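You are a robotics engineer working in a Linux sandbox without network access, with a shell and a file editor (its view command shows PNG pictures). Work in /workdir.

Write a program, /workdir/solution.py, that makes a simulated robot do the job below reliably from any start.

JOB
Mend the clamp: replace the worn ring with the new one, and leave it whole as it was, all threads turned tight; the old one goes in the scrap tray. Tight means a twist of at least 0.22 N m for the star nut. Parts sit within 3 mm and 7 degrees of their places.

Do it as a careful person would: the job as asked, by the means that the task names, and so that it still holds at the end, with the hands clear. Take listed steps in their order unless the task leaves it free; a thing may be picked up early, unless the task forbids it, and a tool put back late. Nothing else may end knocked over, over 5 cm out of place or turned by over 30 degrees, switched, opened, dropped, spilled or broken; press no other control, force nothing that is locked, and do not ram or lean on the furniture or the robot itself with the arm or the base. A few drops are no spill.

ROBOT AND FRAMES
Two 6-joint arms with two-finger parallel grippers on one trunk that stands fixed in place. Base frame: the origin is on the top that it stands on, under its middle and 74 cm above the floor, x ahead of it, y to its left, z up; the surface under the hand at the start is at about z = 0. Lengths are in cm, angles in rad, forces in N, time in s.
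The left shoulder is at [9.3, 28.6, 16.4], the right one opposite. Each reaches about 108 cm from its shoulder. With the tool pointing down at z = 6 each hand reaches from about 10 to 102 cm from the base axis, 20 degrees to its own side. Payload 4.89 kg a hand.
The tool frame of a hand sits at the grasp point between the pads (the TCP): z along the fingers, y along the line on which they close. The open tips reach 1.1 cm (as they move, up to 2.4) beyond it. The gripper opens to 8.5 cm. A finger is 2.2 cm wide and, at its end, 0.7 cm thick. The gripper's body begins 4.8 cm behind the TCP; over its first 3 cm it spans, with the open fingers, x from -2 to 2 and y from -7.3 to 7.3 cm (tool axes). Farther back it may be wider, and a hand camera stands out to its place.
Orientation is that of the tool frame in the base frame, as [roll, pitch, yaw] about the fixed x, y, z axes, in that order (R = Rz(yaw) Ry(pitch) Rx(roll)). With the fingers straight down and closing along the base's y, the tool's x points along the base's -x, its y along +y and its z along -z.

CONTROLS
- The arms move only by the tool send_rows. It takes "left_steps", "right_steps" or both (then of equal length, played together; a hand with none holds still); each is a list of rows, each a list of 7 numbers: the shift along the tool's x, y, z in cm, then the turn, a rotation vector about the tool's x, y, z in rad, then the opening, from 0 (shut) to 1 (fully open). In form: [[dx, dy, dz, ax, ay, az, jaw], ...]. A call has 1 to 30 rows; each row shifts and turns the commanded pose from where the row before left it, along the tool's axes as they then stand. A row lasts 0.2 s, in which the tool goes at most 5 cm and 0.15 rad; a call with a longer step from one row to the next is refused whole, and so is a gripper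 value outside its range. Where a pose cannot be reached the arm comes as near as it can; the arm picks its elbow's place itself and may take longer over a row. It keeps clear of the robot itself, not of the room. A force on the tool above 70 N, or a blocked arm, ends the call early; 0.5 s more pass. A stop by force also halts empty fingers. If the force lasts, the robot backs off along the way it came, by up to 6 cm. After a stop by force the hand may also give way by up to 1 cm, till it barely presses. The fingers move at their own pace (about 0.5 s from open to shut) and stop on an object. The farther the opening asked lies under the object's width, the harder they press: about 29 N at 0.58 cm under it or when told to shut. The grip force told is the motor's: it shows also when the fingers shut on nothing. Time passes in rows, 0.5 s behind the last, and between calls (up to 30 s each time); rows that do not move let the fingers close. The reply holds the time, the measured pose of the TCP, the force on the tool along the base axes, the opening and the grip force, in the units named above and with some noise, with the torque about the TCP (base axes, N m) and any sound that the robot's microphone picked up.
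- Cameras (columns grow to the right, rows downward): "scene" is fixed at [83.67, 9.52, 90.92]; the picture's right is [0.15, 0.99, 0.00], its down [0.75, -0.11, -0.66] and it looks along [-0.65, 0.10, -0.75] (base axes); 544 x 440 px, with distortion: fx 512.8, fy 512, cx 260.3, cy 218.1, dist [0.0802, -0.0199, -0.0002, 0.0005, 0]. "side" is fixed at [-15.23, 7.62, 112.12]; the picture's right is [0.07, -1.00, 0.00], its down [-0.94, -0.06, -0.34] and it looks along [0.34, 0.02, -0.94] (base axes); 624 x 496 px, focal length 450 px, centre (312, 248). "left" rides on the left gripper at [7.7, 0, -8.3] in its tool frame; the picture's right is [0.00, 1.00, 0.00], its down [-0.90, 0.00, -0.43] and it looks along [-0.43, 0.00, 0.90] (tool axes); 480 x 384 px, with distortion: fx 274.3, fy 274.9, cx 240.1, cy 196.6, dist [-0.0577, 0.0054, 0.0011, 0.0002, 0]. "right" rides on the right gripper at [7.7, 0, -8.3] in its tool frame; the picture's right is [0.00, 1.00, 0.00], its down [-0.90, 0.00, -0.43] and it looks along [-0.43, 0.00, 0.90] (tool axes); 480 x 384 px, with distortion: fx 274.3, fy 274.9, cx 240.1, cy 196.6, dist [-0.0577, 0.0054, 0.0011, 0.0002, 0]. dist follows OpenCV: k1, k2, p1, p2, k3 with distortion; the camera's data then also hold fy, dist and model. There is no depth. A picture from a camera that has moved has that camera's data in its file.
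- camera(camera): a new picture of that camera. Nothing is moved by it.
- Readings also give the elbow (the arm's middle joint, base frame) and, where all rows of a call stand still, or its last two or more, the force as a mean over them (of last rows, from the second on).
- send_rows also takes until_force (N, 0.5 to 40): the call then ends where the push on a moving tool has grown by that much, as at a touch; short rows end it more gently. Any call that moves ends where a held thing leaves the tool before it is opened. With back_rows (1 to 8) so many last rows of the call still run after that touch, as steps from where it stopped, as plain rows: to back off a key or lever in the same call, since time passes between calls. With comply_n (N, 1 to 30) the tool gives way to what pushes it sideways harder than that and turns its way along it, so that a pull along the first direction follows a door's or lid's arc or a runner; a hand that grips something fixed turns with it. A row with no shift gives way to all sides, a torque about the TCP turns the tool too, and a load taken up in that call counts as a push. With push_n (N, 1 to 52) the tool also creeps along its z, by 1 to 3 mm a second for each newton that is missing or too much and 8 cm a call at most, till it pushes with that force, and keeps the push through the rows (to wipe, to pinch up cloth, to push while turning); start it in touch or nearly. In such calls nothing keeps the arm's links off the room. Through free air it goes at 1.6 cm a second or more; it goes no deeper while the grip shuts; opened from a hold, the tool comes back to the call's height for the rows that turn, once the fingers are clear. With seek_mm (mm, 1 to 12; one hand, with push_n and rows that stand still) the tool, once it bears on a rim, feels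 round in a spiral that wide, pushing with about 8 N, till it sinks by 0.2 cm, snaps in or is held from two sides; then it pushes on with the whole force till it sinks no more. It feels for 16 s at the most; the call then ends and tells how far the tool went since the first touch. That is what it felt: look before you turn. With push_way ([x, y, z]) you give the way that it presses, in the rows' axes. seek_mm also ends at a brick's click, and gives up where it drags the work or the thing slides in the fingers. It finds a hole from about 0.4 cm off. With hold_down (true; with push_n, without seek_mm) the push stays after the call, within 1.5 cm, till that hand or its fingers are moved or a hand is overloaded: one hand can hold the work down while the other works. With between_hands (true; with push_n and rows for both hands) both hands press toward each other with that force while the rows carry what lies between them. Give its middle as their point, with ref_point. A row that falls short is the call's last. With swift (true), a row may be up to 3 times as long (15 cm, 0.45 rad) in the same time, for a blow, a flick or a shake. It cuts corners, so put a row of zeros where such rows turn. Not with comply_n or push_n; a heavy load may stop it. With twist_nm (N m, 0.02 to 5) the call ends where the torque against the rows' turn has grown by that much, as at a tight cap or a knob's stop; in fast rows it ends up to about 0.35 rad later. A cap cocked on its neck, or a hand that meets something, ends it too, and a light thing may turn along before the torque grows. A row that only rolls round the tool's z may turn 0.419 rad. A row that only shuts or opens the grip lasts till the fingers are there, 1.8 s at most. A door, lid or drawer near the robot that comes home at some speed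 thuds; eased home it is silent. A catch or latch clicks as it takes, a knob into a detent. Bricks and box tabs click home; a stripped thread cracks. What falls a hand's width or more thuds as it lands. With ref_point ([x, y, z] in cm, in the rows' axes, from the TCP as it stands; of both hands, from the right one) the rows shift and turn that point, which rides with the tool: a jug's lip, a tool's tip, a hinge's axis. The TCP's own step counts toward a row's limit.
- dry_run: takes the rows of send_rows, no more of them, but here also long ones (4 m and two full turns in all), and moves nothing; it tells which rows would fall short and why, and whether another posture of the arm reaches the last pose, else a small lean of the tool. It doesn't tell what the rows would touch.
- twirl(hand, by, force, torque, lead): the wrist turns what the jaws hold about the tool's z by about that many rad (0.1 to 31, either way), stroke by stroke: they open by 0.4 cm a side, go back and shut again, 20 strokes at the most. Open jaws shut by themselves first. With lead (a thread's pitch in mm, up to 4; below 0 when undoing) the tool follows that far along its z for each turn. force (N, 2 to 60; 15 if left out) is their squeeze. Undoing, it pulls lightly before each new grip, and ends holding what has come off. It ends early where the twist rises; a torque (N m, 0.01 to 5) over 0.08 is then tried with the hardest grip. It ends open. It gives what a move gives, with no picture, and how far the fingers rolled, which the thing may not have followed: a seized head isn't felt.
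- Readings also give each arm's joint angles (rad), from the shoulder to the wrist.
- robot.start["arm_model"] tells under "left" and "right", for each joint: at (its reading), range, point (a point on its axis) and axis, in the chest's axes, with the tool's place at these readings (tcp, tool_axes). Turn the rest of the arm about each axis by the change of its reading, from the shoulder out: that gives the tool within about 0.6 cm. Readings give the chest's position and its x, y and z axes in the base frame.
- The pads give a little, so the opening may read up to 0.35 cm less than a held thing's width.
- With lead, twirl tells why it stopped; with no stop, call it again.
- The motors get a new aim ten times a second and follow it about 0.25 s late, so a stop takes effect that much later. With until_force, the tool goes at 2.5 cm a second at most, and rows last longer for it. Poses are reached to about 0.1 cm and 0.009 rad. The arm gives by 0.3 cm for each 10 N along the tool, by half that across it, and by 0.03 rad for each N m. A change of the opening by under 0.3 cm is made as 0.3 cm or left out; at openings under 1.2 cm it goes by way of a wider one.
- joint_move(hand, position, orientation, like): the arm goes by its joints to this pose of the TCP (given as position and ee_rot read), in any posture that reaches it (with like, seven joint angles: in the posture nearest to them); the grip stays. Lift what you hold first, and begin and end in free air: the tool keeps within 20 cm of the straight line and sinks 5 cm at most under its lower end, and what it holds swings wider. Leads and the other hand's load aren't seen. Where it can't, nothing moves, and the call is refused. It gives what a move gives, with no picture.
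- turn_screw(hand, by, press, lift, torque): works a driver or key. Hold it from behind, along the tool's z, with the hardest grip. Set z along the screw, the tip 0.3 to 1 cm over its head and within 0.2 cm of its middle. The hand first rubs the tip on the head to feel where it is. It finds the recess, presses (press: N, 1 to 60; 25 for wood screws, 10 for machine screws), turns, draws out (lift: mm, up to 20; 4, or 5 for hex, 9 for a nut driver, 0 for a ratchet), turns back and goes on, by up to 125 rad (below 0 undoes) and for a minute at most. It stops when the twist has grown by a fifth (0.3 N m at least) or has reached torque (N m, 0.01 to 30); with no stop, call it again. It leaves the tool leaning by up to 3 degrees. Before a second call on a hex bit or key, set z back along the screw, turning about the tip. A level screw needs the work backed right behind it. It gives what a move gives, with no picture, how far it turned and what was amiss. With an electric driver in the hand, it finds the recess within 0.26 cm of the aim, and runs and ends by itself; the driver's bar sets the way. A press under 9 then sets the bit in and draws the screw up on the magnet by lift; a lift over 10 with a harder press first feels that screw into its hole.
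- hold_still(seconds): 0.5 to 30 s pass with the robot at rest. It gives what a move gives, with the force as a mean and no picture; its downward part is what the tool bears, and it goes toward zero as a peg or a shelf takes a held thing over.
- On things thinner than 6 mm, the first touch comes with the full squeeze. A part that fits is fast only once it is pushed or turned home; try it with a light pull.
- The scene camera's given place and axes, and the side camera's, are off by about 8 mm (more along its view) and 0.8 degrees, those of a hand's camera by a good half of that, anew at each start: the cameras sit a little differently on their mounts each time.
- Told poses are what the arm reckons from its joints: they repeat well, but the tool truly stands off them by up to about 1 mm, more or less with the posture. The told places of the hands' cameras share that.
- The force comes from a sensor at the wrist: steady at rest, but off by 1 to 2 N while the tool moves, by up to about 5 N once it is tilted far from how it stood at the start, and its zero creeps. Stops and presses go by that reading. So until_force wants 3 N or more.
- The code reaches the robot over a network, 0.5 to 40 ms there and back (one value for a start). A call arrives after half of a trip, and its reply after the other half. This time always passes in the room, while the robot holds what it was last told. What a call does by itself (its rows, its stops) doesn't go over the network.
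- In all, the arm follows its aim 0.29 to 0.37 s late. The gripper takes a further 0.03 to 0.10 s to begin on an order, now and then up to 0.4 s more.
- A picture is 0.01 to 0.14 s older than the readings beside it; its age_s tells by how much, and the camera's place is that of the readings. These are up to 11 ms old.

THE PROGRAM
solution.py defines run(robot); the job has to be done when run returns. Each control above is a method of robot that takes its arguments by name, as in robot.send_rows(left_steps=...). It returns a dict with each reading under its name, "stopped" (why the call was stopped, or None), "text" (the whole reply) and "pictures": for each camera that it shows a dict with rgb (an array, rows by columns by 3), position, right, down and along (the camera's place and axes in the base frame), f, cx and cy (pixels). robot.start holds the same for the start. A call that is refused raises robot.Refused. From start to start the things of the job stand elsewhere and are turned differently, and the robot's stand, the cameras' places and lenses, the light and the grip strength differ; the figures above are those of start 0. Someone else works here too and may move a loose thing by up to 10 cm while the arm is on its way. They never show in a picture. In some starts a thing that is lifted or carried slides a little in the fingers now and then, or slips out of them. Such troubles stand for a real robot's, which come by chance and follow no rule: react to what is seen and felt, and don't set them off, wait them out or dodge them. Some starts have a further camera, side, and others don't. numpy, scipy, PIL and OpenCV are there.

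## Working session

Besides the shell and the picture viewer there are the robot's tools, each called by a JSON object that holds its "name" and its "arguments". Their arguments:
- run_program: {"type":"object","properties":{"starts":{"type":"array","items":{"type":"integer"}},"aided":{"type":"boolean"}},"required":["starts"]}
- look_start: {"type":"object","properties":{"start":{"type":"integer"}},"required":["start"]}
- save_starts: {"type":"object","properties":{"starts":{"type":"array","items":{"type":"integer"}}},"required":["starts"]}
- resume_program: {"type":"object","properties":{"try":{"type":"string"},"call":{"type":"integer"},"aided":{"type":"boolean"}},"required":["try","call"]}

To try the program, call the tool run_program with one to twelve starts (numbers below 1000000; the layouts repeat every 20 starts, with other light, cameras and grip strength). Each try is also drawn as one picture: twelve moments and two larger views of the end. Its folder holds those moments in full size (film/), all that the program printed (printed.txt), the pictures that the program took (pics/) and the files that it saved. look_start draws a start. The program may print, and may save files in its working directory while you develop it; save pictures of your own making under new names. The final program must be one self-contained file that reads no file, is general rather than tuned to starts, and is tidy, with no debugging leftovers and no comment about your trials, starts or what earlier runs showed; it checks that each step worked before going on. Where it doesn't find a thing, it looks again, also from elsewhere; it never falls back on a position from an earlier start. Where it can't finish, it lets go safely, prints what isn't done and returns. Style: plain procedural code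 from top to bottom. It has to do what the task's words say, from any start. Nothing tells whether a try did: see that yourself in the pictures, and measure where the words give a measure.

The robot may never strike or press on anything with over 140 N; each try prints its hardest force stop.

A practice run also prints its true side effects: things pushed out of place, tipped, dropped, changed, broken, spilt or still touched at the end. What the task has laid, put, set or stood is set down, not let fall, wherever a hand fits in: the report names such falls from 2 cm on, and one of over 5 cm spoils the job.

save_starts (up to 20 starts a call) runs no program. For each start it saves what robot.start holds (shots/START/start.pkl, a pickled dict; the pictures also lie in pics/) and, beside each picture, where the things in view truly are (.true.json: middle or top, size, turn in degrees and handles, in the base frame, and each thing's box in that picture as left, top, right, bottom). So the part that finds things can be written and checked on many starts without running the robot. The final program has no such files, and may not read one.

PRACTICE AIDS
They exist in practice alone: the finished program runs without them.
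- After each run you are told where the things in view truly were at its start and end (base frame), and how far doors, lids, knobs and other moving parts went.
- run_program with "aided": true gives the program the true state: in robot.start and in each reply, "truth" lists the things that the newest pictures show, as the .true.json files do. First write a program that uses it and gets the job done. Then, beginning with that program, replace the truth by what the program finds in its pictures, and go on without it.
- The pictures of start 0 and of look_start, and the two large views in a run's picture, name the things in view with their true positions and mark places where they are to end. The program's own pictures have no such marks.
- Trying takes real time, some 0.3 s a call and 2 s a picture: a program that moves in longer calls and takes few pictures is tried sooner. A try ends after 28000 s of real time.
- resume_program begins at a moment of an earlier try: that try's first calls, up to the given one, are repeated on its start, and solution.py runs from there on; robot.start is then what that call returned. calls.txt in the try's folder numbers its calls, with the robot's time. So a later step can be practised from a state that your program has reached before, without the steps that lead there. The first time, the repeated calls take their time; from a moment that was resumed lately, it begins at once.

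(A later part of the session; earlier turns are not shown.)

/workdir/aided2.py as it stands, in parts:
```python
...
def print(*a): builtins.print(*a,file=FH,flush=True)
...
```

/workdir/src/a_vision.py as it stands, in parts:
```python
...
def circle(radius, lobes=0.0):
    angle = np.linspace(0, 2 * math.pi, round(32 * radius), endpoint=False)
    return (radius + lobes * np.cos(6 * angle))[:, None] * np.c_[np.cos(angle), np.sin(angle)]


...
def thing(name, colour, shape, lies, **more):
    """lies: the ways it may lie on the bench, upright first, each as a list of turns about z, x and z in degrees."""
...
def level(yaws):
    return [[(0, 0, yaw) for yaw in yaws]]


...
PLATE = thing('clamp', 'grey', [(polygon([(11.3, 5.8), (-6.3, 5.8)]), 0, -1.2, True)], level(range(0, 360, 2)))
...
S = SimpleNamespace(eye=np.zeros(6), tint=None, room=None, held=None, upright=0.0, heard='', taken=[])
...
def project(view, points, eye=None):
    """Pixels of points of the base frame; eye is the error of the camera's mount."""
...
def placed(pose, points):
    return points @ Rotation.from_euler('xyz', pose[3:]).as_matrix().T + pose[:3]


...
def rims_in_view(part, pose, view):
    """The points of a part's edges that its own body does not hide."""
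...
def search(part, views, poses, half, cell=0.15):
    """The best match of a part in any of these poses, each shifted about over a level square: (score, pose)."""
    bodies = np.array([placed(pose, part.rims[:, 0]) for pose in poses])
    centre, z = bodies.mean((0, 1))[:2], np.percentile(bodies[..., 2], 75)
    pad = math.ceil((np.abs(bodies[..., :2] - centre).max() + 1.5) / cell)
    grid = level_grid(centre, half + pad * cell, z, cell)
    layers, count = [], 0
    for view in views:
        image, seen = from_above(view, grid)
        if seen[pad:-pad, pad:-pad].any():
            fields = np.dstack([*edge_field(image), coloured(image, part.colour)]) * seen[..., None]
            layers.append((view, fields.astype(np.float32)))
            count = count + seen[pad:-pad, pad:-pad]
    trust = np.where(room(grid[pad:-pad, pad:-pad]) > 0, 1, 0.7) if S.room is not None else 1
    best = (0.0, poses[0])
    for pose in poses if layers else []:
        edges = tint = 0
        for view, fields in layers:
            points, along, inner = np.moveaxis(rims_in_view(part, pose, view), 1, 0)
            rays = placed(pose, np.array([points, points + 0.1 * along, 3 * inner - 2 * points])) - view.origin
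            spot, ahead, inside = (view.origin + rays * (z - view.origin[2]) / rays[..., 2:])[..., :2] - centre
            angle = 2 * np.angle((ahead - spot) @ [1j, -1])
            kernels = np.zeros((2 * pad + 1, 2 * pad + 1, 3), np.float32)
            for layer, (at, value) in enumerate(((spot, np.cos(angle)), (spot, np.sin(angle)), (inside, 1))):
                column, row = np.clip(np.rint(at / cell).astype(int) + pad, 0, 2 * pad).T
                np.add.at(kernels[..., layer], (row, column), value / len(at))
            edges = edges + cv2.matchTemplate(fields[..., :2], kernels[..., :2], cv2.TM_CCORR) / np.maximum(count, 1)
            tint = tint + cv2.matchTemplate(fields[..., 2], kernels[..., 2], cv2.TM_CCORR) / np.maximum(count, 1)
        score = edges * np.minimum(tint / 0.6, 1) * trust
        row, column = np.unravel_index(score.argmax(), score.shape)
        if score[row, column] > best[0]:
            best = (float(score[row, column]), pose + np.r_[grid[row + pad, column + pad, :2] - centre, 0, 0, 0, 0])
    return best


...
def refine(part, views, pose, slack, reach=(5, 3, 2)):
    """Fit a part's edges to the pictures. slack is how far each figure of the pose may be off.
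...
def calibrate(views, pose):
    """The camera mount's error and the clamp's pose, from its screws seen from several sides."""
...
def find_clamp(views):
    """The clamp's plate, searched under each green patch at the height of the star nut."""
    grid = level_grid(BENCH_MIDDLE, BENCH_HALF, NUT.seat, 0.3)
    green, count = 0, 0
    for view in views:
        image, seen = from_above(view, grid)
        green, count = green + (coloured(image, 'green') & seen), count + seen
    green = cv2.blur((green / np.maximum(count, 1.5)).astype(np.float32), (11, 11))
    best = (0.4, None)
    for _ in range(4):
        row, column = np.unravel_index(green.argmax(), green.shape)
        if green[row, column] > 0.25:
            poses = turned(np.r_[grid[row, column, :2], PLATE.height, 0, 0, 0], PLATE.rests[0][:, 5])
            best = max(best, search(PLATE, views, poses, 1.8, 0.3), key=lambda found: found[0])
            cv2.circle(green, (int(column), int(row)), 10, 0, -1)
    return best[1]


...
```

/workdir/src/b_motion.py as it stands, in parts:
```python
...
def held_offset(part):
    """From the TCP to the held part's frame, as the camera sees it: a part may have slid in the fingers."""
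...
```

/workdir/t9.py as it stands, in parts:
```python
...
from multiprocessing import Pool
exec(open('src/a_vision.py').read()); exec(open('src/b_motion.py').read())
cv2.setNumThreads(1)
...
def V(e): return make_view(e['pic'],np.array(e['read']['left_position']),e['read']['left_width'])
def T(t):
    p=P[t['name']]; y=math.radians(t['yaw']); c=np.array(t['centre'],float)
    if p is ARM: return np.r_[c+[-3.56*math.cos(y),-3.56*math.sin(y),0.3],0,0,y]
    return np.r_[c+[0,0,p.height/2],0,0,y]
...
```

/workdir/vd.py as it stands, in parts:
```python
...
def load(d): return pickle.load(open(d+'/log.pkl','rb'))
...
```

```bash
cd /workdir && python3 - <<'E'
p='src/a_vision.py'; s=open(p).read()
s=s.replace("""    layers, count = [], 0
""","""    layers, count = [], 0
""").replace("""    trust = np.where(room""","""    count = np.maximum(count, min(len(views), 2))
    trust = np.where(room""").replace(" / np.maximum(count, 1)\n"," / count\n")
open(p,'w').write(s)
E
cat > t10.py <<'E'
from t9 import *
import t9
_s=t9.search; got=[]
def s2(*a,**k):
    r=_s(*a,**k); got.append(r); return r
t9.search=s2
for d in sorted(sum((glob.glob(g) for g in sys.argv[1:]),[])):
    L=pickle.load(open(d+'/log.pkl','rb')); S.tint=None; S.eye=np.zeros(6); S.room=None; t0=time.time(); got.clear()
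    vs=[V(e) for e in L[:3]]; tr={t['name']:t for e in L[:9] for t in e['truth']}; c=np.array(tr['star nut']['centre'][:2])
    p=find_clamp(vs[:3])
    print(d[-12:],'true',[round(s,2) for s,x in got if np.linalg.norm(x[:2]-c)<2.5],'false',[(round(s,2),x[:2].round().tolist()) for s,x in got if np.linalg.norm(x[:2]-c)>=2.5],flush=True)
E
timeout 500 python3 t10.py 'runs/018_*' 'runs/022_*'
```

```text
/018_start41 true [0.66] false []
/018_start42 true [0.66] false [(0.08, [49.0, 32.0]), (0.39, [53.0, 19.0])]
/018_start43 true [0.72] false []
/018_start45 true [0.67, 0.5] false []
/018_start46 true [0.72] false []
/018_start47 true [0.66] false []
/018_start48 true [0.82] false [(0.09, [43.0, 33.0])]
/018_start49 true [0.7] false []
/018_start50 true [0.71] false [(0.14, [44.0, 18.0]), (0.24, [46.0, 4.0])]
/018_start51 true [0.66] false [(0.38, [48.0, 2.0]), (0.28, [41.0, 6.0])]
/018_start53 true [0.79] false [(0.26, [42.0, 16.0]), (0.51, [22.0, 3.0])]
/018_start54 true [0.76] false [(0.08, [43.0, 35.0])]
/022_start42 true [0.66] false [(0.09, [49.0, 32.0]), (0.4, [53.0, 19.0])]
/022_start45 true [0.66, 0.51] false []
/022_start53 true [0.78] false [(0.29, [42.0, 16.0])]
/022_start55 true [0.72] false []
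/022_start56 true [0.64, 0.48] false []
/022_start57 true [0.72] false []
/022_start58 true [0.88] false []
/022_start59 true [0.88] false [(0.09, [49.0, 22.0])]
/022_start60 true [0.78] false []
/022_start61 true [0.71] false []
/022_start62 true [0.62] false [(0.09, [49.0, 33.0]), (0.16, [53.0, 27.0])]
/022_start63 true [0.65] false []
```

```bash
cd /workdir && sed -i 's/    best = (0.4, None)/    best = (0.5, None)/' src/a_vision.py && sed -i 's/Pool(4)/Pool(2)/' t9.py && OMP_NUM_THREADS=1 timeout 575 python3 t9.py 'runs/018_*' 'runs/022_*'
```

```text
absent chip guard        88 min [0.04 0.03] mean [0.14 0.14] max [0.35 0.44]
absent clamp arm         112 min [0.13 0.01] mean [0.36 0.26] max [0.57 0.53]
absent new ring          80 min [0. 0.] mean [0.   0.12] max [0.   0.45]
absent scrap tray        44 min [0.14 0.12] mean [0.18 0.22] max [0.28 0.43]
absent star nut          77 min [0. 0.] mean [0.   0.21] max [0.   0.51]
absent worn ring         43 min [0. 0.] mean [0.01 0.07] max [0.02 0.23]
clamp                    24 min [-0.04 -0.1   1.4 ] mean [ 0.02 -0.04  2.66] max [0.09 0.05 4.43]
held chip guard          19 min [-0.1  -0.12 -0.06] mean [ 0.02 -0.05  0.03] max [0.12 0.06 0.09]
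held clamp arm           18 min [-0.09 -0.12 -0.04] mean [ 0.01 -0.01  0.05] max [0.1  0.12 0.15]
held new ring            20 min [-0.08 -0.17 -1.23] mean [ 0.02 -0.07 -0.16] max [ 0.13  0.   -0.04]
held star nut            18 min [-0.09 -0.14 -0.08] mean [-0.01 -0.06 -0.04] max [0.04 0.08 0.09]
lying chip guard far     22 min [0.61 0.57 0.01] mean [0.68 0.62 0.05] max [0.74 0.67 0.11]
lying chip guard mid     45 min [0.63 0.49 0.  ] mean [0.7  0.63 0.05] max [0.79 0.73 0.17]
lying chip guard near    21 min [0.7  0.57 0.01] mean [0.76 0.68 0.06] max [0.8  0.74 0.13]
lying clamp arm far      29 min [0.59 0.72 0.01] mean [0.67 0.83 0.06] max [0.74 0.92 0.13]
lying clamp arm mid      57 min [0.58 0.61 0.01] mean [0.67 0.71 0.08] max [0.73 0.78 0.77]
lying clamp arm near     26 min [0.55 0.6  0.  ] mean [0.61 0.69 0.08] max [0.69 0.76 0.15]
lying new ring far       24 min [0.88 0.63 0.  ] mean [0.91 0.8  0.06] max [0.94 0.88 0.12]
lying new ring mid       31 min [0.86 0.6  0.02] mean [0.9  0.74 0.06] max [0.96 0.84 0.13]
lying new ring near      25 min [0.81 0.37 0.02] mean [0.85 0.62 0.06] max [0.91 0.82 0.1 ]
lying scrap tray far     22 min [0.77 0.51 0.02] mean [0.83 0.73 0.06] max [0.86 0.88 0.13]
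lying scrap tray mid     22 min [0.61 0.5  0.02] mean [0.66 0.68 0.13] max [0.69 0.81 0.27]
lying star nut far       18 min [0.78 0.74 0.01] mean [0.82 0.83 0.06] max [0.87 0.91 0.11]
lying star nut mid       41 min [0.73 0.76 0.02] mean [0.79 0.86 0.07] max [0.85 0.94 0.14]
lying star nut near      18 min [0.66 0.68 0.02] mean [0.75 0.81 0.08] max [0.8  0.9  0.16]
lying worn ring far      5 min [0.81 0.84 0.03] mean [0.82 0.87 0.05] max [0.84 0.89 0.06]
lying worn ring mid      33 min [0.81 0.68 0.01] mean [0.85 0.79 0.06] max [0.89 0.9  0.11]
lying worn ring near     5 min [0.75 0.64 0.04] mean [0.76 0.67 0.05] max [0.78 0.69 0.07]
off chip guard           23 min [ 0.43  0.31 -0.33] mean [0.47 0.36 0.02] max [0.51 0.42 0.28]
off clamp arm            20 min [ 0.15  0.16 -0.25] mean [0.17 0.2  0.01] max [0.19 0.28 0.45]
off star nut             18 min [ 0.    0.12 -0.1 ] mean [0.   0.19 0.03] max [0.   0.26 0.29]
on chip guard            20 min [ 0.58  0.62 -0.1 ] mean [ 0.61  0.66 -0.04] max [0.64 0.69 0.05]
on clamp arm             18 min [ 0.55  0.69 -0.05] mean [0.6  0.73 0.01] max [0.64 0.75 0.13]
on new ring              23 min [ 0.52  0.4  -0.28] mean [ 0.57  0.54 -0.13] max [0.63 0.64 0.06]
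on star nut              18 min [ 0.64  0.68 -0.05] mean [0.72 0.79 0.  ] max [0.84 0.9  0.08]
survey new ring          24 min [0.75 0.   0.05 0.41] mean [0.87 0.06 0.15 0.46] max [1.01 0.16 0.34 0.78]
survey scrap tray        24 min [ 0.8   0.12  0.   12.18] mean [ 0.91  0.21  0.2  13.45] max [ 1.07  0.29  0.5  16.21]
```

```bash
cd /workdir && cat > t11.py <<'E'
from t9 import *
import t9
from t7 import draw as _d
import t7
tiles=[]
data=[]
for d in sorted(glob.glob('runs/018_*')+glob.glob('runs/022_*')):
    L=pickle.load(open(d+'/log.pkl','rb')); S.tint=None; S.room=None
    l=[l for l in open(d+'/log.txt') if '= calibrate' in l][0]
    S.eye=np.zeros(6); vs=[V(e) for e in L[:9]]; tr={t['name']:t for e in L[:9] for t in e['truth']}
    S.eye,PLATE.pose=calibrate(vs[3:],np.r_[tr['star nut']['centre'][:2],1.2,0,0,-math.pi/2])
    for e in L[9:60]:
        tr.update({t['name']:t for t in e['truth']}); tcp=np.array(e['read']['left_position'])
        if 'held_offset' in e['name'] and np.linalg.norm(tr['new ring']['centre']-tcp)<4: data.append((S.eye,V(e),T(tr['new ring']),tcp,'held'))
        if 'seen_lying' in e['name'] and np.linalg.norm(tr['new ring']['centre']-tcp)<3: data.append((S.eye,V(e),T(tr['new ring']),tcp,'near'))
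pickle.dump(data,open('ring.pkl','wb'))
E
python3 t11.py; cat > t12.py <<'E'
from t9 import *
data=pickle.load(open('ring.pkl','rb')); tiles=[]
def draw(part,pose,view,sc=4,half=45):
    p=project(view,placed(pose,rims_in_view(part,pose,view)[:,0])); c=np.clip(p.mean(0).astype(int),half,[479-half,383-half])
    im=cv2.resize(view.picture['rgb'][c[1]-half:c[1]+half,c[0]-half:c[0]+half,::-1],None,fx=sc,fy=sc,interpolation=cv2.INTER_CUBIC)
    for q in ((p-c+half+0.5)*sc-0.5).astype(int): cv2.circle(im,tuple(q.tolist()),1,(0,0,255),-1)
    return im
for top,bot,ro,ri in ((0,-1.4,1.77,1.055),(0,-1.3,1.77,1.055),(-0.05,-1.35,1.79,1.05),(0,-1.32,1.78,1.04),(-0.03,-1.33,1.8,1.05)):
    p=thing('r','blue',[(circle(ro),top,bot,True),(circle(ri),top,bot,False)],level([0]),grip=(0,1.35)); E=[];Q=[]
    for S.eye,v,x,tcp,k in data:
        if k=='held':
            S.tcp=tcp; S.aim=np.r_[tcp,-math.pi/2,0]; import t9; t9.look=lambda: v
            o=held_offset(p); E.append(o+tcp-x[:3])
            if top==0 and bot==-1.4 and (abs(E[-1][2])>0.5 or len(E)<4): tiles.append(draw(p,np.r_[o+tcp,0,0,0],v))
        else: Q.append(refine(p,[v],x,[.5,.5,0,0,0,.1])[0])
    E=np.array(E); print(top,bot,ro,ri,E.min(0),np.median(E,0),E.max(0),min(Q),np.mean(Q))
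cv2.imwrite('v/m.png',np.hstack(tiles))
E
python3 t12.py
```

```text
0 -1.4 1.77 1.055 [-0.06 -0.16 -0.2 ] [ 0.01 -0.07 -0.09] [ 0.14  0.01 -0.03] 0.3816793893129771 0.6260708607048503
0 -1.3 1.77 1.055 [-0.08 -0.09 -0.12] [ 0.01 -0.03 -0.04] [0.11 0.06 0.  ] 0.5877862595419847 0.7693020181907285
-0.05 -1.35 1.79 1.05 [-0.08 -0.13 -0.1 ] [ 0.   -0.06 -0.05] [ 0.11  0.04 -0.01] 0.6412213740458015 0.7955653972383583
0 -1.32 1.78 1.04 [-0.07 -0.11 -0.15] [ 0.01 -0.04 -0.08] [0.11 0.03 0.01] 0.6201550387596899 0.7518542653866638
-0.03 -1.33 1.8 1.05 [-0.09 -0.16 -0.17] [ 0.01 -0.08 -0.1 ] [ 0.11 -0.   -0.05] 0.5833333333333334 0.7766741106757177
```

View /workdir/v/m.png

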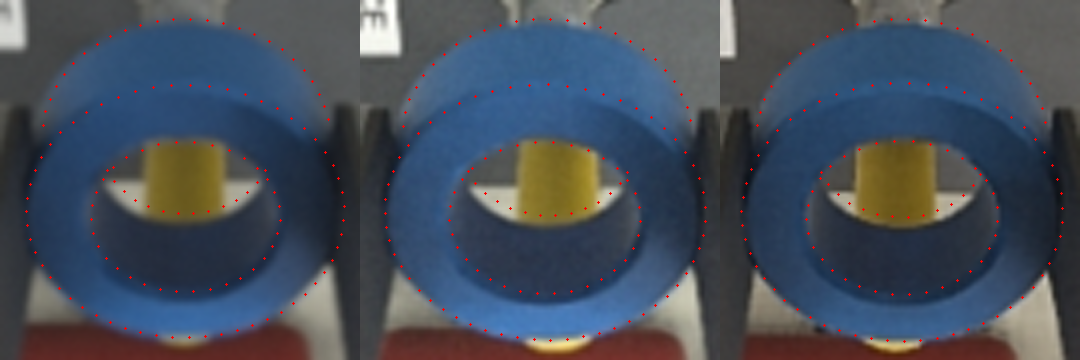

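```bash
cd /workdir && ls && cat build.sh && wc -l src/*.py && cat src/a_vision.py
```

```text
__pycache__
aided.py
aided2.py
ba.py
build.sh
dump.py
edge.py
ev.py
exp.py
exp_nut.py
he.pkl
he_all.py
kin.py
lg.sh
lib0.py
ls_truth.py
mont.py
odd.pkl
odd.py
oddm.py
pics
ring.pkl
runs
shots
slides.py
solution.py
src
src_v1
start0
t10.py
t11.py
t12.py
t3.py
t4.py
t5.py
t6.py
t7.py
t8.py
t9.py
tv.py
tv2.py
v
vd.py
#!/bin/sh
cd /workdir
if [ "$1" = final ]; then cat src/a_vision.py src/b_motion.py > solution.py; else cat src/a_vision.py src/b_motion.py src/z_debug.py > solution.py; fi
python3 -m py_compile solution.py && wc -l solution.py
  422 src/a_vision.py
  671 src/b_motion.py
   35 src/x_drop.py
   57 src/z_debug.py
 1185 total
import math
from types import SimpleNamespace

import cv2
import numpy as np
from scipy.optimize import least_squares
from scipy.spatial.transform import Rotation


# ---------------------------------------------------------------- the things (cm)
# A thing's frame lies in its top face, on the axis of its hole, with z up. A pose is the frame's
# [x, y, z, roll, pitch, yaw]. A shape is a list of prisms: (outline, top, bottom, solid or cut out).

def circle(radius, lobes=0.0):
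    angle = np.linspace(0, 2 * math.pi, round(32 * radius), endpoint=False)
    return (radius + lobes * np.cos(6 * angle))[:, None] * np.c_[np.cos(angle), np.sin(angle)]


def polygon(half):
    """Close-set points round an outline, given by its corners on the side of +y."""
    corners = np.array(half + [(x, -y) for x, y in reversed(half)], float)
    points = []
    for a, b in zip(corners, np.roll(corners, -1, 0)):
        count = max(2, round(np.linalg.norm(b - a) / 0.2))
        points += [a + (b - a) * (i + 0.5) / count for i in range(count)]
    return np.array(points)


def within(shape, points):
    """Which points lie in a shape's material."""
    solid = np.zeros(points.shape[:-1], bool)
    for outline, top, bottom, filled in shape:
        rim, spot = ((each[..., :2] - outline.mean(0)) @ [1, 1j] for each in (outline, points))
        inside = np.abs(spot) < np.interp(np.angle(spot), np.angle(rim), np.abs(rim), period=2 * math.pi)
        solid[inside & (points[..., 2] < top) & (points[..., 2] > bottom)] = filled
    return solid


def rims(shape):
    """Points on a shape's outer edges: for each its place, the edge's way and a place just in the material."""
    found = []
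    for outline, top, bottom, _ in shape:
        along = np.c_[np.roll(outline, -1, 0) - np.roll(outline, 1, 0), np.zeros(len(outline))]
        along /= np.linalg.norm(along, axis=1)[:, None]
        for z in (top, bottom):
            points = np.c_[outline, np.full(len(outline), z)]
            near = np.array([points + i * np.cross(along, [0, 0, 1]) + [0, 0, j] for i in (-0.08, 0.08) for j in (-0.08, 0.08)])
            solid = within(shape, near)
            found.append(np.stack([points, along, (near * solid[..., None]).sum(0)], 1)[solid.sum(0) == 1])
    return np.concatenate(found)


def thing(name, colour, shape, lies, **more):
    """lies: the ways it may lie on the bench, upright first, each as a list of turns about z, x and z in degrees."""
    edges = rims(shape)
    middle = (edges[:, 0].min(0) + edges[:, 0].max(0)) / 2
    rests = []
    for turns in lies:
        turned = Rotation.from_euler('zxz', turns, degrees=True)
        lowest = (turned.as_matrix() @ edges[:, 0].T)[:, 2].min(1)
        rests.append(np.c_[-turned.apply(middle)[:, :2], -lowest, turned.as_euler('xyz')])
    return SimpleNamespace(name=name, colour=colour, shape=shape, rims=edges, middle=middle, rests=rests,
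                           outline=shape[0][0], height=rests[0][0, 2], pose=None, **more)


def level(yaws):
    return [[(0, 0, yaw) for yaw in yaws]]


def tipped(leans, spins=(0,), step=15):
    return [[(spin, lean, yaw) for spin in spins for yaw in range(0, 360, step)] for lean in leans]


# seat: the height of its top on the clamp. grip: where the TCP holds it, ahead of and over its frame.
# width, opening: of the jaws on it and round it. step: the turn between two like grips.
RING = [(circle(1.77), 0, -1.4, True), (circle(1.055), 0, -1.4, False)]
NUT = thing('star nut', 'green',
            [(circle(1.765, 0.185), 0, -1.4, True), (circle(0.9), -1.4, -2.4, True), (circle(0.4), -1.4, -2.4, False)],
            level(range(0, 60, 6)) + tipped((20, 46, 68, 90, 135, 158), (-20, 0, 20)) + [[(0, 180, yaw) for yaw in range(0, 60, 6)]],
            seat=14.6, grip=(0, 0.5), width=3.7, opening=5.8, step=math.pi / 3)
ARM = thing('clamp arm', 'grey',
            [(polygon([(8.65, 0.91), (3.2, 1.31), (-0.95, 1.31), (-1.5, 0.76)]), 0, -1.8, True),
             (polygon([(0.72, 0.72), (-0.72, 0.72)]), 0, -1.8, False),
             (circle(0.5) + [7.7, 0], 0.5, 0, True), (circle(0.28) + [7.7, 0], 1.2, 0.5, True)],
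            level(range(0, 360, 4)) + tipped((-12, 12), (90,), 4) + tipped((-90, 90), step=4),
            seat=12.2, grip=(2.5, 0.75), width=2.6, opening=5.0, step=2 * math.pi)
GUARD = thing('chip guard', 'grey',
              [(circle(2.6), 0, -1.9, True), (circle(1.13), 0, -0.4, False), (circle(2.3), -0.4, -1.9, False)],
              level([0]) + tipped((20, 42, 65, 90, 115, 138, 160)) + [[(0, 180, 0)]],
              seat=8.9, grip=(0, 0.5), width=5.2, opening=7.3, step=math.pi / 8)
WORN = thing('worn ring', 'brown', RING, level([0]) + tipped((22, 45, 68, 90)),
             seat=8.4, grip=(0, 1.35), width=3.6, opening=6.0, step=math.pi / 8)
NEW = thing('new ring', 'blue', RING, level([0]) + tipped((22, 45, 68, 90)),
            seat=8.4, grip=(0, 1.35), width=3.6, opening=6.0, step=math.pi / 8)
TRAY = thing('scrap tray', 'red', [(polygon([(6.5, 4.3), (5.8, 5), (-5.8, 5), (-6.5, 4.3)]), 0, -3, True)],
             level(range(0, 180, 4)), grip=(0, 0.15), opening=4.7, step=math.pi / 2)
PLATE = thing('clamp', 'grey', [(polygon([(11.3, 5.8), (-6.3, 5.8)]), 0, -1.2, True)], level(range(0, 360, 2)))
SCREWS = np.array([(x, y, 1.48) for x in (-5.32, 10.3) for y in (-4.8, 4.8)]
                  + [(x, y, 3.37) for x in (-2.83, 2.83) for y in (-2.42, 2.42)])

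STUD_TOP, LEAFLET_TOP = 13.0, 27.0
WALL = 63.0                             # how far to the left of the clamp the arm may come
TRUNK = 5.0                             # the radius of the robot's own foot
UPPER_ARM, FOREARM, WRIST, HAND, JOINT = 42.5, 39.2, 10.0, 24.2, 6.0    # lengths, and a joint's radius
LEANS = (-0.5, 1.1)                     # how far the hand can lean on the bench, camera down and up

BENCH_MIDDLE, BENCH_HALF, MAP_CELL = (22, 2), (30, 44), 0.25
TRAVEL, OVERVIEW = 18.0, 36.0           # heights of the TCP: over the clamp, over everything

S = SimpleNamespace(eye=np.zeros(6), tint=None, room=None, held=None, upright=0.0, heard='', taken=[])


# ---------------------------------------------------------------- seeing

def turn(yaw):
    return Rotation.from_euler('z', yaw).as_matrix()


def camera_pose(picture):
    axes = np.array([picture['right'], picture['down'], picture['along']], float).T
    return np.array(picture['position'], float), Rotation.from_matrix(axes).as_matrix()


def make_view(picture, tcp, width):
    """A picture with its place; its colours are logarithms, balanced so that the bench is grey."""
    axes = camera_pose(picture)[1]
    tool = axes @ S.mount_axes.T
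    image = np.log(cv2.GaussianBlur(picture['rgb'].astype(np.float32), (0, 0), 0.7) + 12)
    view = SimpleNamespace(picture=picture, image=image, origin=tcp + tool @ S.mount_place,
                           axes=axes, tool=tool, tcp=tcp, width=width)
    if S.tint is None:
        bench, seen = from_above(view, level_grid(BENCH_MIDDLE, (16, 36), 0, 0.5))
        S.tint = np.median(bench[seen] - bench[seen].mean(-1, keepdims=True), axis=0)
    view.image = image - S.tint
    return view


def project(view, points, eye=None):
    """Pixels of points of the base frame; eye is the error of the camera's mount."""
    eye = S.eye if eye is None else eye
    local = ((points - view.origin) @ view.axes - eye[:3]) @ Rotation.from_rotvec(eye[3:]).as_matrix()
    depth = np.maximum(local[..., 2], 0.1)
    x, y = np.clip(local[..., 0] / depth, -2, 2), np.clip(local[..., 1] / depth, -2, 2)
    lens = view.picture
    k1, k2, p1, p2, k3 = lens.get('dist', np.zeros(5))
    r = x * x + y * y
    gain = 1 + r * (k1 + r * (k2 + r * k3))
    return np.stack([lens['cx'] + lens['f'] * (x * gain + 2 * p1 * x * y + p2 * (r + 2 * x * x)),
                     lens['cy'] + lens.get('fy', lens['f']) * (y * gain + p1 * (r + 2 * y * y) + 2 * p2 * x * y)], -1)


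def in_sight(view, points, pixels):
    """Which points lie in the picture and not behind the fingers."""
    rows, columns = view.image.shape[:2]
    seen = ((pixels > 3) & (pixels < [columns - 4, rows - 4])).all(-1)
    lens = S.mount_place + S.mount_axes @ S.eye[:3]
    ray = (points - view.tcp) @ view.tool - lens
    for side in (-1.2, 0, 1.2):
        share = (side - lens[0]) / np.minimum(ray[..., 0], -1e-3)
        seen &= ~((share < 1) & (lens[2] + share * ray[..., 2] < 2.5)
                  & (np.abs(lens[1] + share * ray[..., 1]) > view.width / 2 - 0.1))
    return seen


def sample(view, pixels):
    pixels = pixels.astype(np.float32)
    return cv2.remap(view.image, pixels[..., 0], pixels[..., 1], cv2.INTER_LINEAR, borderMode=cv2.BORDER_REPLICATE)


def level_grid(centre, half, z, cell):
    x, y = (c + np.arange(-round(h / cell), round(h / cell) + 1) * cell for c, h in zip(centre, np.broadcast_to(half, 2)))
    return np.stack([*np.meshgrid(x, y), np.full((len(y), len(x)), float(z))], -1)


def from_above(view, grid):
    pixels = project(view, grid)
    return sample(view, pixels), in_sight(view, grid, pixels)


def coloured(image, colour):
    r, g, b = np.moveaxis(image, -1, 0)
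    masks = {'green': (g - r > 0.15) & (g - b > -0.05),
             'blue': (b - r > 0.4) & (b - g > 0.2),
             'red': (r - g > 0.42) & (g - b < 0.15),
             'brown': (r - g > 0.06) & (r - g < 0.42) & (r - b > 0.07) & (g - b < 0.3)}
    return masks[colour] if colour in masks else ~np.any(list(masks.values()), 0)


def edge_field(image):
    """The edges' direction as a doubled angle; its length nears 1 for a clear edge."""
    gx, gy = (cv2.Sobel(image, cv2.CV_32F, *order) / 8 for order in ((1, 0), (0, 1)))
    xx, yy, xy = (gx * gx).mean(-1), (gy * gy).mean(-1), (gx * gy).mean(-1)
    return np.stack([xx - yy, 2 * xy]) / (xx + yy + 0.03 ** 2)


def placed(pose, points):
    return points @ Rotation.from_euler('xyz', pose[3:]).as_matrix().T + pose[:3]


def shifted(poses, place):
    return poses + np.r_[place[:2], 0, 0, 0, 0]


def turned(pose, yaws):
    return pose + np.outer(yaws, [0, 0, 0, 0, 0, 1])


def axis(pose):
    return Rotation.from_euler('xyz', pose[3:]).as_matrix()[:, 2]


def lean(pose):
    return math.acos(np.clip(axis(pose)[2], -1, 1))


def rims_in_view(part, pose, view):
    """The points of a part's edges that its own body does not hide."""
    points, _, inner = np.moveaxis(part.rims, 1, 0)
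    rays = (view.origin - pose[:3]) @ Rotation.from_euler('xyz', pose[3:]).as_matrix() - points
    rays /= np.linalg.norm(rays, axis=1)[:, None]
    steps = np.array([0.15, 0.3, 0.6, 1, 1.5, 2.2, 3, 4])[:, None, None]
    return part.rims[~within(part.shape, 1.1 * points - 0.1 * inner + steps * rays).any(0)]


def search(part, views, poses, half, cell=0.15):
    """The best match of a part in any of these poses, each shifted about over a level square: (score, pose)."""
    bodies = np.array([placed(pose, part.rims[:, 0]) for pose in poses])
    centre, z = bodies.mean((0, 1))[:2], np.percentile(bodies[..., 2], 75)
    pad = math.ceil((np.abs(bodies[..., :2] - centre).max() + 1.5) / cell)
    grid = level_grid(centre, half + pad * cell, z, cell)
    layers, count = [], 0
    for view in views:
        image, seen = from_above(view, grid)
        if seen[pad:-pad, pad:-pad].any():
            fields = np.dstack([*edge_field(image), coloured(image, part.colour)]) * seen[..., None]
            layers.append((view, fields.astype(np.float32)))
            count = count + seen[pad:-pad, pad:-pad]
    count = np.maximum(count, min(len(views), 2))
    trust = np.where(room(grid[pad:-pad, pad:-pad]) > 0, 1, 0.7) if S.room is not None else 1
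    best = (0.0, poses[0])
    for pose in poses if layers else []:
        edges = tint = 0
        for view, fields in layers:
            points, along, inner = np.moveaxis(rims_in_view(part, pose, view), 1, 0)
            rays = placed(pose, np.array([points, points + 0.1 * along, 3 * inner - 2 * points])) - view.origin
            spot, ahead, inside = (view.origin + rays * (z - view.origin[2]) / rays[..., 2:])[..., :2] - centre
            angle = 2 * np.angle((ahead - spot) @ [1j, -1])
            kernels = np.zeros((2 * pad + 1, 2 * pad + 1, 3), np.float32)
            for layer, (at, value) in enumerate(((spot, np.cos(angle)), (spot, np.sin(angle)), (inside, 1))):
                column, row = np.clip(np.rint(at / cell).astype(int) + pad, 0, 2 * pad).T
                np.add.at(kernels[..., layer], (row, column), value / len(at))
            edges = edges + cv2.matchTemplate(fields[..., :2], kernels[..., :2], cv2.TM_CCORR) / count
            tint = tint + cv2.matchTemplate(fields[..., 2], kernels[..., 2], cv2.TM_CCORR) / count
        score = edges * np.minimum(tint / 0.6, 1) * trust
        row, column = np.unravel_index(score.argmax(), score.shape)
        if score[row, column] > best[0]:
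            best = (float(score[row, column]), pose + np.r_[grid[row + pad, column + pad, :2] - centre, 0, 0, 0, 0])
    return best


def search_bench(part, views, poses):
    """The best match in each square of the bench, the best of them first."""
    squares = level_grid(BENCH_MIDDLE, (20, 40), 0, 20).reshape(-1, 3)
    return sorted((search(part, views, shifted(poses, square), 10.5, 0.25) for square in squares), key=lambda found: -found[0])


def refine(part, views, pose, slack, reach=(5, 3, 2)):
    """Fit a part's edges to the pictures. slack is how far each figure of the pose may be off.

    Gives the share of the edges that were found and the pose."""
    first, slack = pose, np.maximum(slack, 1e-4)
    for far in reach:
        matches, total = [], 0
        offsets = np.arange(-far - 0.5, far + 0.6, 0.5)
        for view in views:
            points, along, _ = np.moveaxis(rims_in_view(part, pose, view), 1, 0)
            pixels = project(view, placed(pose, points))
            way = project(view, placed(pose, points + 0.05 * along)) - pixels
            way = way[:, ::-1] * [1, -1] / (np.linalg.norm(way, axis=1)[:, None] + 1e-9)
            profile = np.exp(sample(view, pixels[:, None] + offsets[:, None] * way[:, None]))
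            slope = np.linalg.norm(profile[:, 2:] - profile[:, :-2], axis=-1) / profile.mean((1, 2))[:, None]
            peak = (np.sqrt(slope) * np.exp(-0.5 * (offsets[1:-1] / far / 1.5) ** 2))[:, 1:-1].argmax(1) + 1
            before, at, after = (slope[np.arange(len(peak)), peak + i] for i in (-1, 0, 1))
            shift = offsets[peak + 1] + np.clip(0.25 * (after - before) / np.maximum(2 * at - before - after, 1e-6), -0.5, 0.5)
            seen = in_sight(view, placed(pose, points), pixels)
            good = seen & (at > 0.035) & (at >= 0.98 * np.maximum(before, after))
            matches.append((view, points[good], (pixels + shift[:, None] * way)[good], way[good]))
            total += max(seen.sum(), 0.6 * len(seen))

        def misses(guess):
            return np.concatenate([((project(view, placed(guess, points)) - pixels) * way).sum(1)
                                   for view, points, pixels, way in matches])

        def cost(change):
            miss = misses(first + change * slack)
            return np.r_[np.sign(miss) * np.sqrt(np.log1p((2 * miss / far ** 0.5) ** 2)), 2 * change]

        pose = first + least_squares(cost, (pose - first) / slack, diff_step=1e-3, xtol=1e-3, max_nfev=15).x * slack
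    return (np.abs(misses(pose)) < 1).sum() / total, pose


def how_it_lies(part, views, place):
    """The pose near a place, upright or not, that explains the most edges in the pictures; None if none does."""
    best = (0, None)
    for poses in part.rests:
        score, pose = search(part, views, shifted(poses, place), 2.5)
        if score > 0.35:
            share, pose = refine(part, views, pose, [0.5, 0.5, 0.3, 0.15, 0.15, 0.15])
            evidence = (share - 0.35) * sum(len(rims_in_view(part, pose, view)) for view in views)
            if share > 0.5 and evidence > best[0]:
                best = (evidence, pose * [1, 1, 1, 0, 0, 1] if lean(pose) < 0.13 else pose)
    return best[1]


def find_screws(view, points, eye, reach):
    """The dark sockets of the screws near where they are expected: (index, pixel) of each."""
    cell, pad = 0.04, 16
    radius = np.linalg.norm(level_grid((0, 0), pad * cell, 0, cell), axis=-1)
    head = (np.exp(-((radius - 0.42) / 0.13) ** 2) - 0.7 * np.exp(-(radius / 0.2) ** 2)).astype(np.float32)
    found = []
    for index, point in enumerate(points):
        pixels = project(view, level_grid(point[:2], reach + pad * cell, point[2], cell), eye)
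        score = cv2.matchTemplate(np.exp(sample(view, pixels)).mean(-1), head, cv2.TM_CCOEFF_NORMED)
        row, column = np.unravel_index(score.argmax(), score.shape)
        if score[row, column] > 0.55:
            found.append((index, pixels[row + pad, column + pad]))
    return found


def calibrate(views, pose):
    """The camera mount's error and the clamp's pose, from its screws seen from several sides."""
    def screws(x):
        return placed(np.r_[x[6:8], 0, 0, 0, x[8]], SCREWS)

    def misses(x):
        return np.array([project(view, screws(x)[index], x[:6]) - pixel for view, index, pixel in sightings])

    x = np.r_[S.eye, pose[:2], pose[5]]
    sightings = []
    for view in views:
        score, seen = search(PLATE, [view], turned(pose, np.radians(range(-4, 5))), 3)
        if score > 0.35:
            pixels = project(view, placed(seen * [1, 1, 0, 1, 1, 1], SCREWS[:4]))
            sightings += [(view, index, pixel) for index, pixel in enumerate(pixels)]
    for reach, scale in ((0.7, 3.0), (0.4, 1.0), (0, 0.5)):
        if len(sightings) < 10:
            return None
        x = least_squares(lambda x: np.r_[misses(x).ravel(), x[:3] / 1.5, x[3:6] / 0.02], x,
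                          loss='cauchy', f_scale=scale).x
        if reach:
            sightings = [(view, *found) for view in views for found in find_screws(view, screws(x), x[:6], reach)]
    if (np.linalg.norm(misses(x), axis=1) < 1).sum() < 12:
        return None
    return x[:6], np.r_[x[6:8], PLATE.height, 0, 0, x[8]]


def find_clamp(views):
    """The clamp's plate, searched under each green patch at the height of the star nut."""
    grid = level_grid(BENCH_MIDDLE, BENCH_HALF, NUT.seat, 0.3)
    green, count = 0, 0
    for view in views:
        image, seen = from_above(view, grid)
        green, count = green + (coloured(image, 'green') & seen), count + seen
    green = cv2.blur((green / np.maximum(count, 1.5)).astype(np.float32), (11, 11))
    best = (0.5, None)
    for _ in range(4):
        row, column = np.unravel_index(green.argmax(), green.shape)
        if green[row, column] > 0.25:
            poses = turned(np.r_[grid[row, column, :2], PLATE.height, 0, 0, 0], PLATE.rests[0][:, 5])
            best = max(best, search(PLATE, views, poses, 1.8, 0.3), key=lambda found: found[0])
            cv2.circle(green, (int(column), int(row)), 10, 0, -1)
    return best[1]


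def map_bench(views):
    """How far each place on the bench is from what no picture shows as bare and is no known thing."""
    grid = level_grid(BENCH_MIDDLE, BENCH_HALF, 0, MAP_CELL)
    free = np.zeros(grid.shape[:2], bool)
    for view in views:
        image, seen = from_above(view, grid)
        light = image.mean(-1)
        plain = seen & (cv2.morphologyEx(light, cv2.MORPH_GRADIENT, np.ones((3, 3))) < 0.13)
        plain &= (np.ptp(image, axis=-1) < 0.075) | ((image + S.tint).max(-1) > math.log(262))
        plain &= light > np.median(light[seen]) - 0.6
        count, patch, sizes, _ = cv2.connectedComponentsWithStats(
            cv2.morphologyEx(plain.astype(np.uint8), cv2.MORPH_OPEN, np.ones((9, 9))))
        free |= (patch > 0) & (sizes[patch, cv2.CC_STAT_AREA] * MAP_CELL ** 2 > 150)
    for known in (PLATE, TRAY, NEW):
        free |= box_distance(grid, *box(known)) < 2
    free &= np.linalg.norm(grid, axis=-1) > TRUNK
    blocked = cv2.morphologyEx((~free).astype(np.uint8), cv2.MORPH_OPEN, np.ones((7, 7)))
    return cv2.distanceTransform(1 - blocked, cv2.DIST_L2, 5) * MAP_CELL


def room(points):
    """How far points are from the tall things. The leaflet, which faces the robot, leans back."""
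    gaps = [points[..., 2] - LEAFLET_TOP]
    for slope in (0, 0.4):
        places = points[..., :2] - points[..., 2:] * [slope, 0]
        cells = np.rint((places - BENCH_MIDDLE + BENCH_HALF) / MAP_CELL).astype(int)
        cells = np.clip(cells, 0, np.array(S.room.shape[::-1]) - 1)
        gaps.append(S.room[cells[..., 1], cells[..., 0]])
    return np.max(gaps, axis=0)


def box(part):
    """An upright box round a thing: its pose and its lowest and highest corner."""
    body = placed(part.pose * [0, 0, 0, 1, 1, 0], part.rims[:, 0])
    return part.pose, np.r_[body.min(0)[:2], -99], body.max(0)


def box_distance(points, pose, low, high):
    local = (points - pose[:3]) @ turn(pose[5])
    return np.linalg.norm(np.maximum(np.maximum(low - local, local - high), 0), axis=-1)


def clearance(points, but):
    """The least distance of a set of points from all that stands on the bench, one thing apart."""
    boxes = [box(part) for part in (PLATE, TRAY, NUT, ARM, GUARD, WORN, NEW)
             if part is not but and part.pose is not None]
    boxes += S.taken + [(PLATE.pose, (-3.5, -3.5, -99), (8.7, 3.5, NUT.seat - PLATE.height))]
    return np.min([room(points)] + [box_distance(points, *each) for each in boxes], axis=(0, -1))
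```

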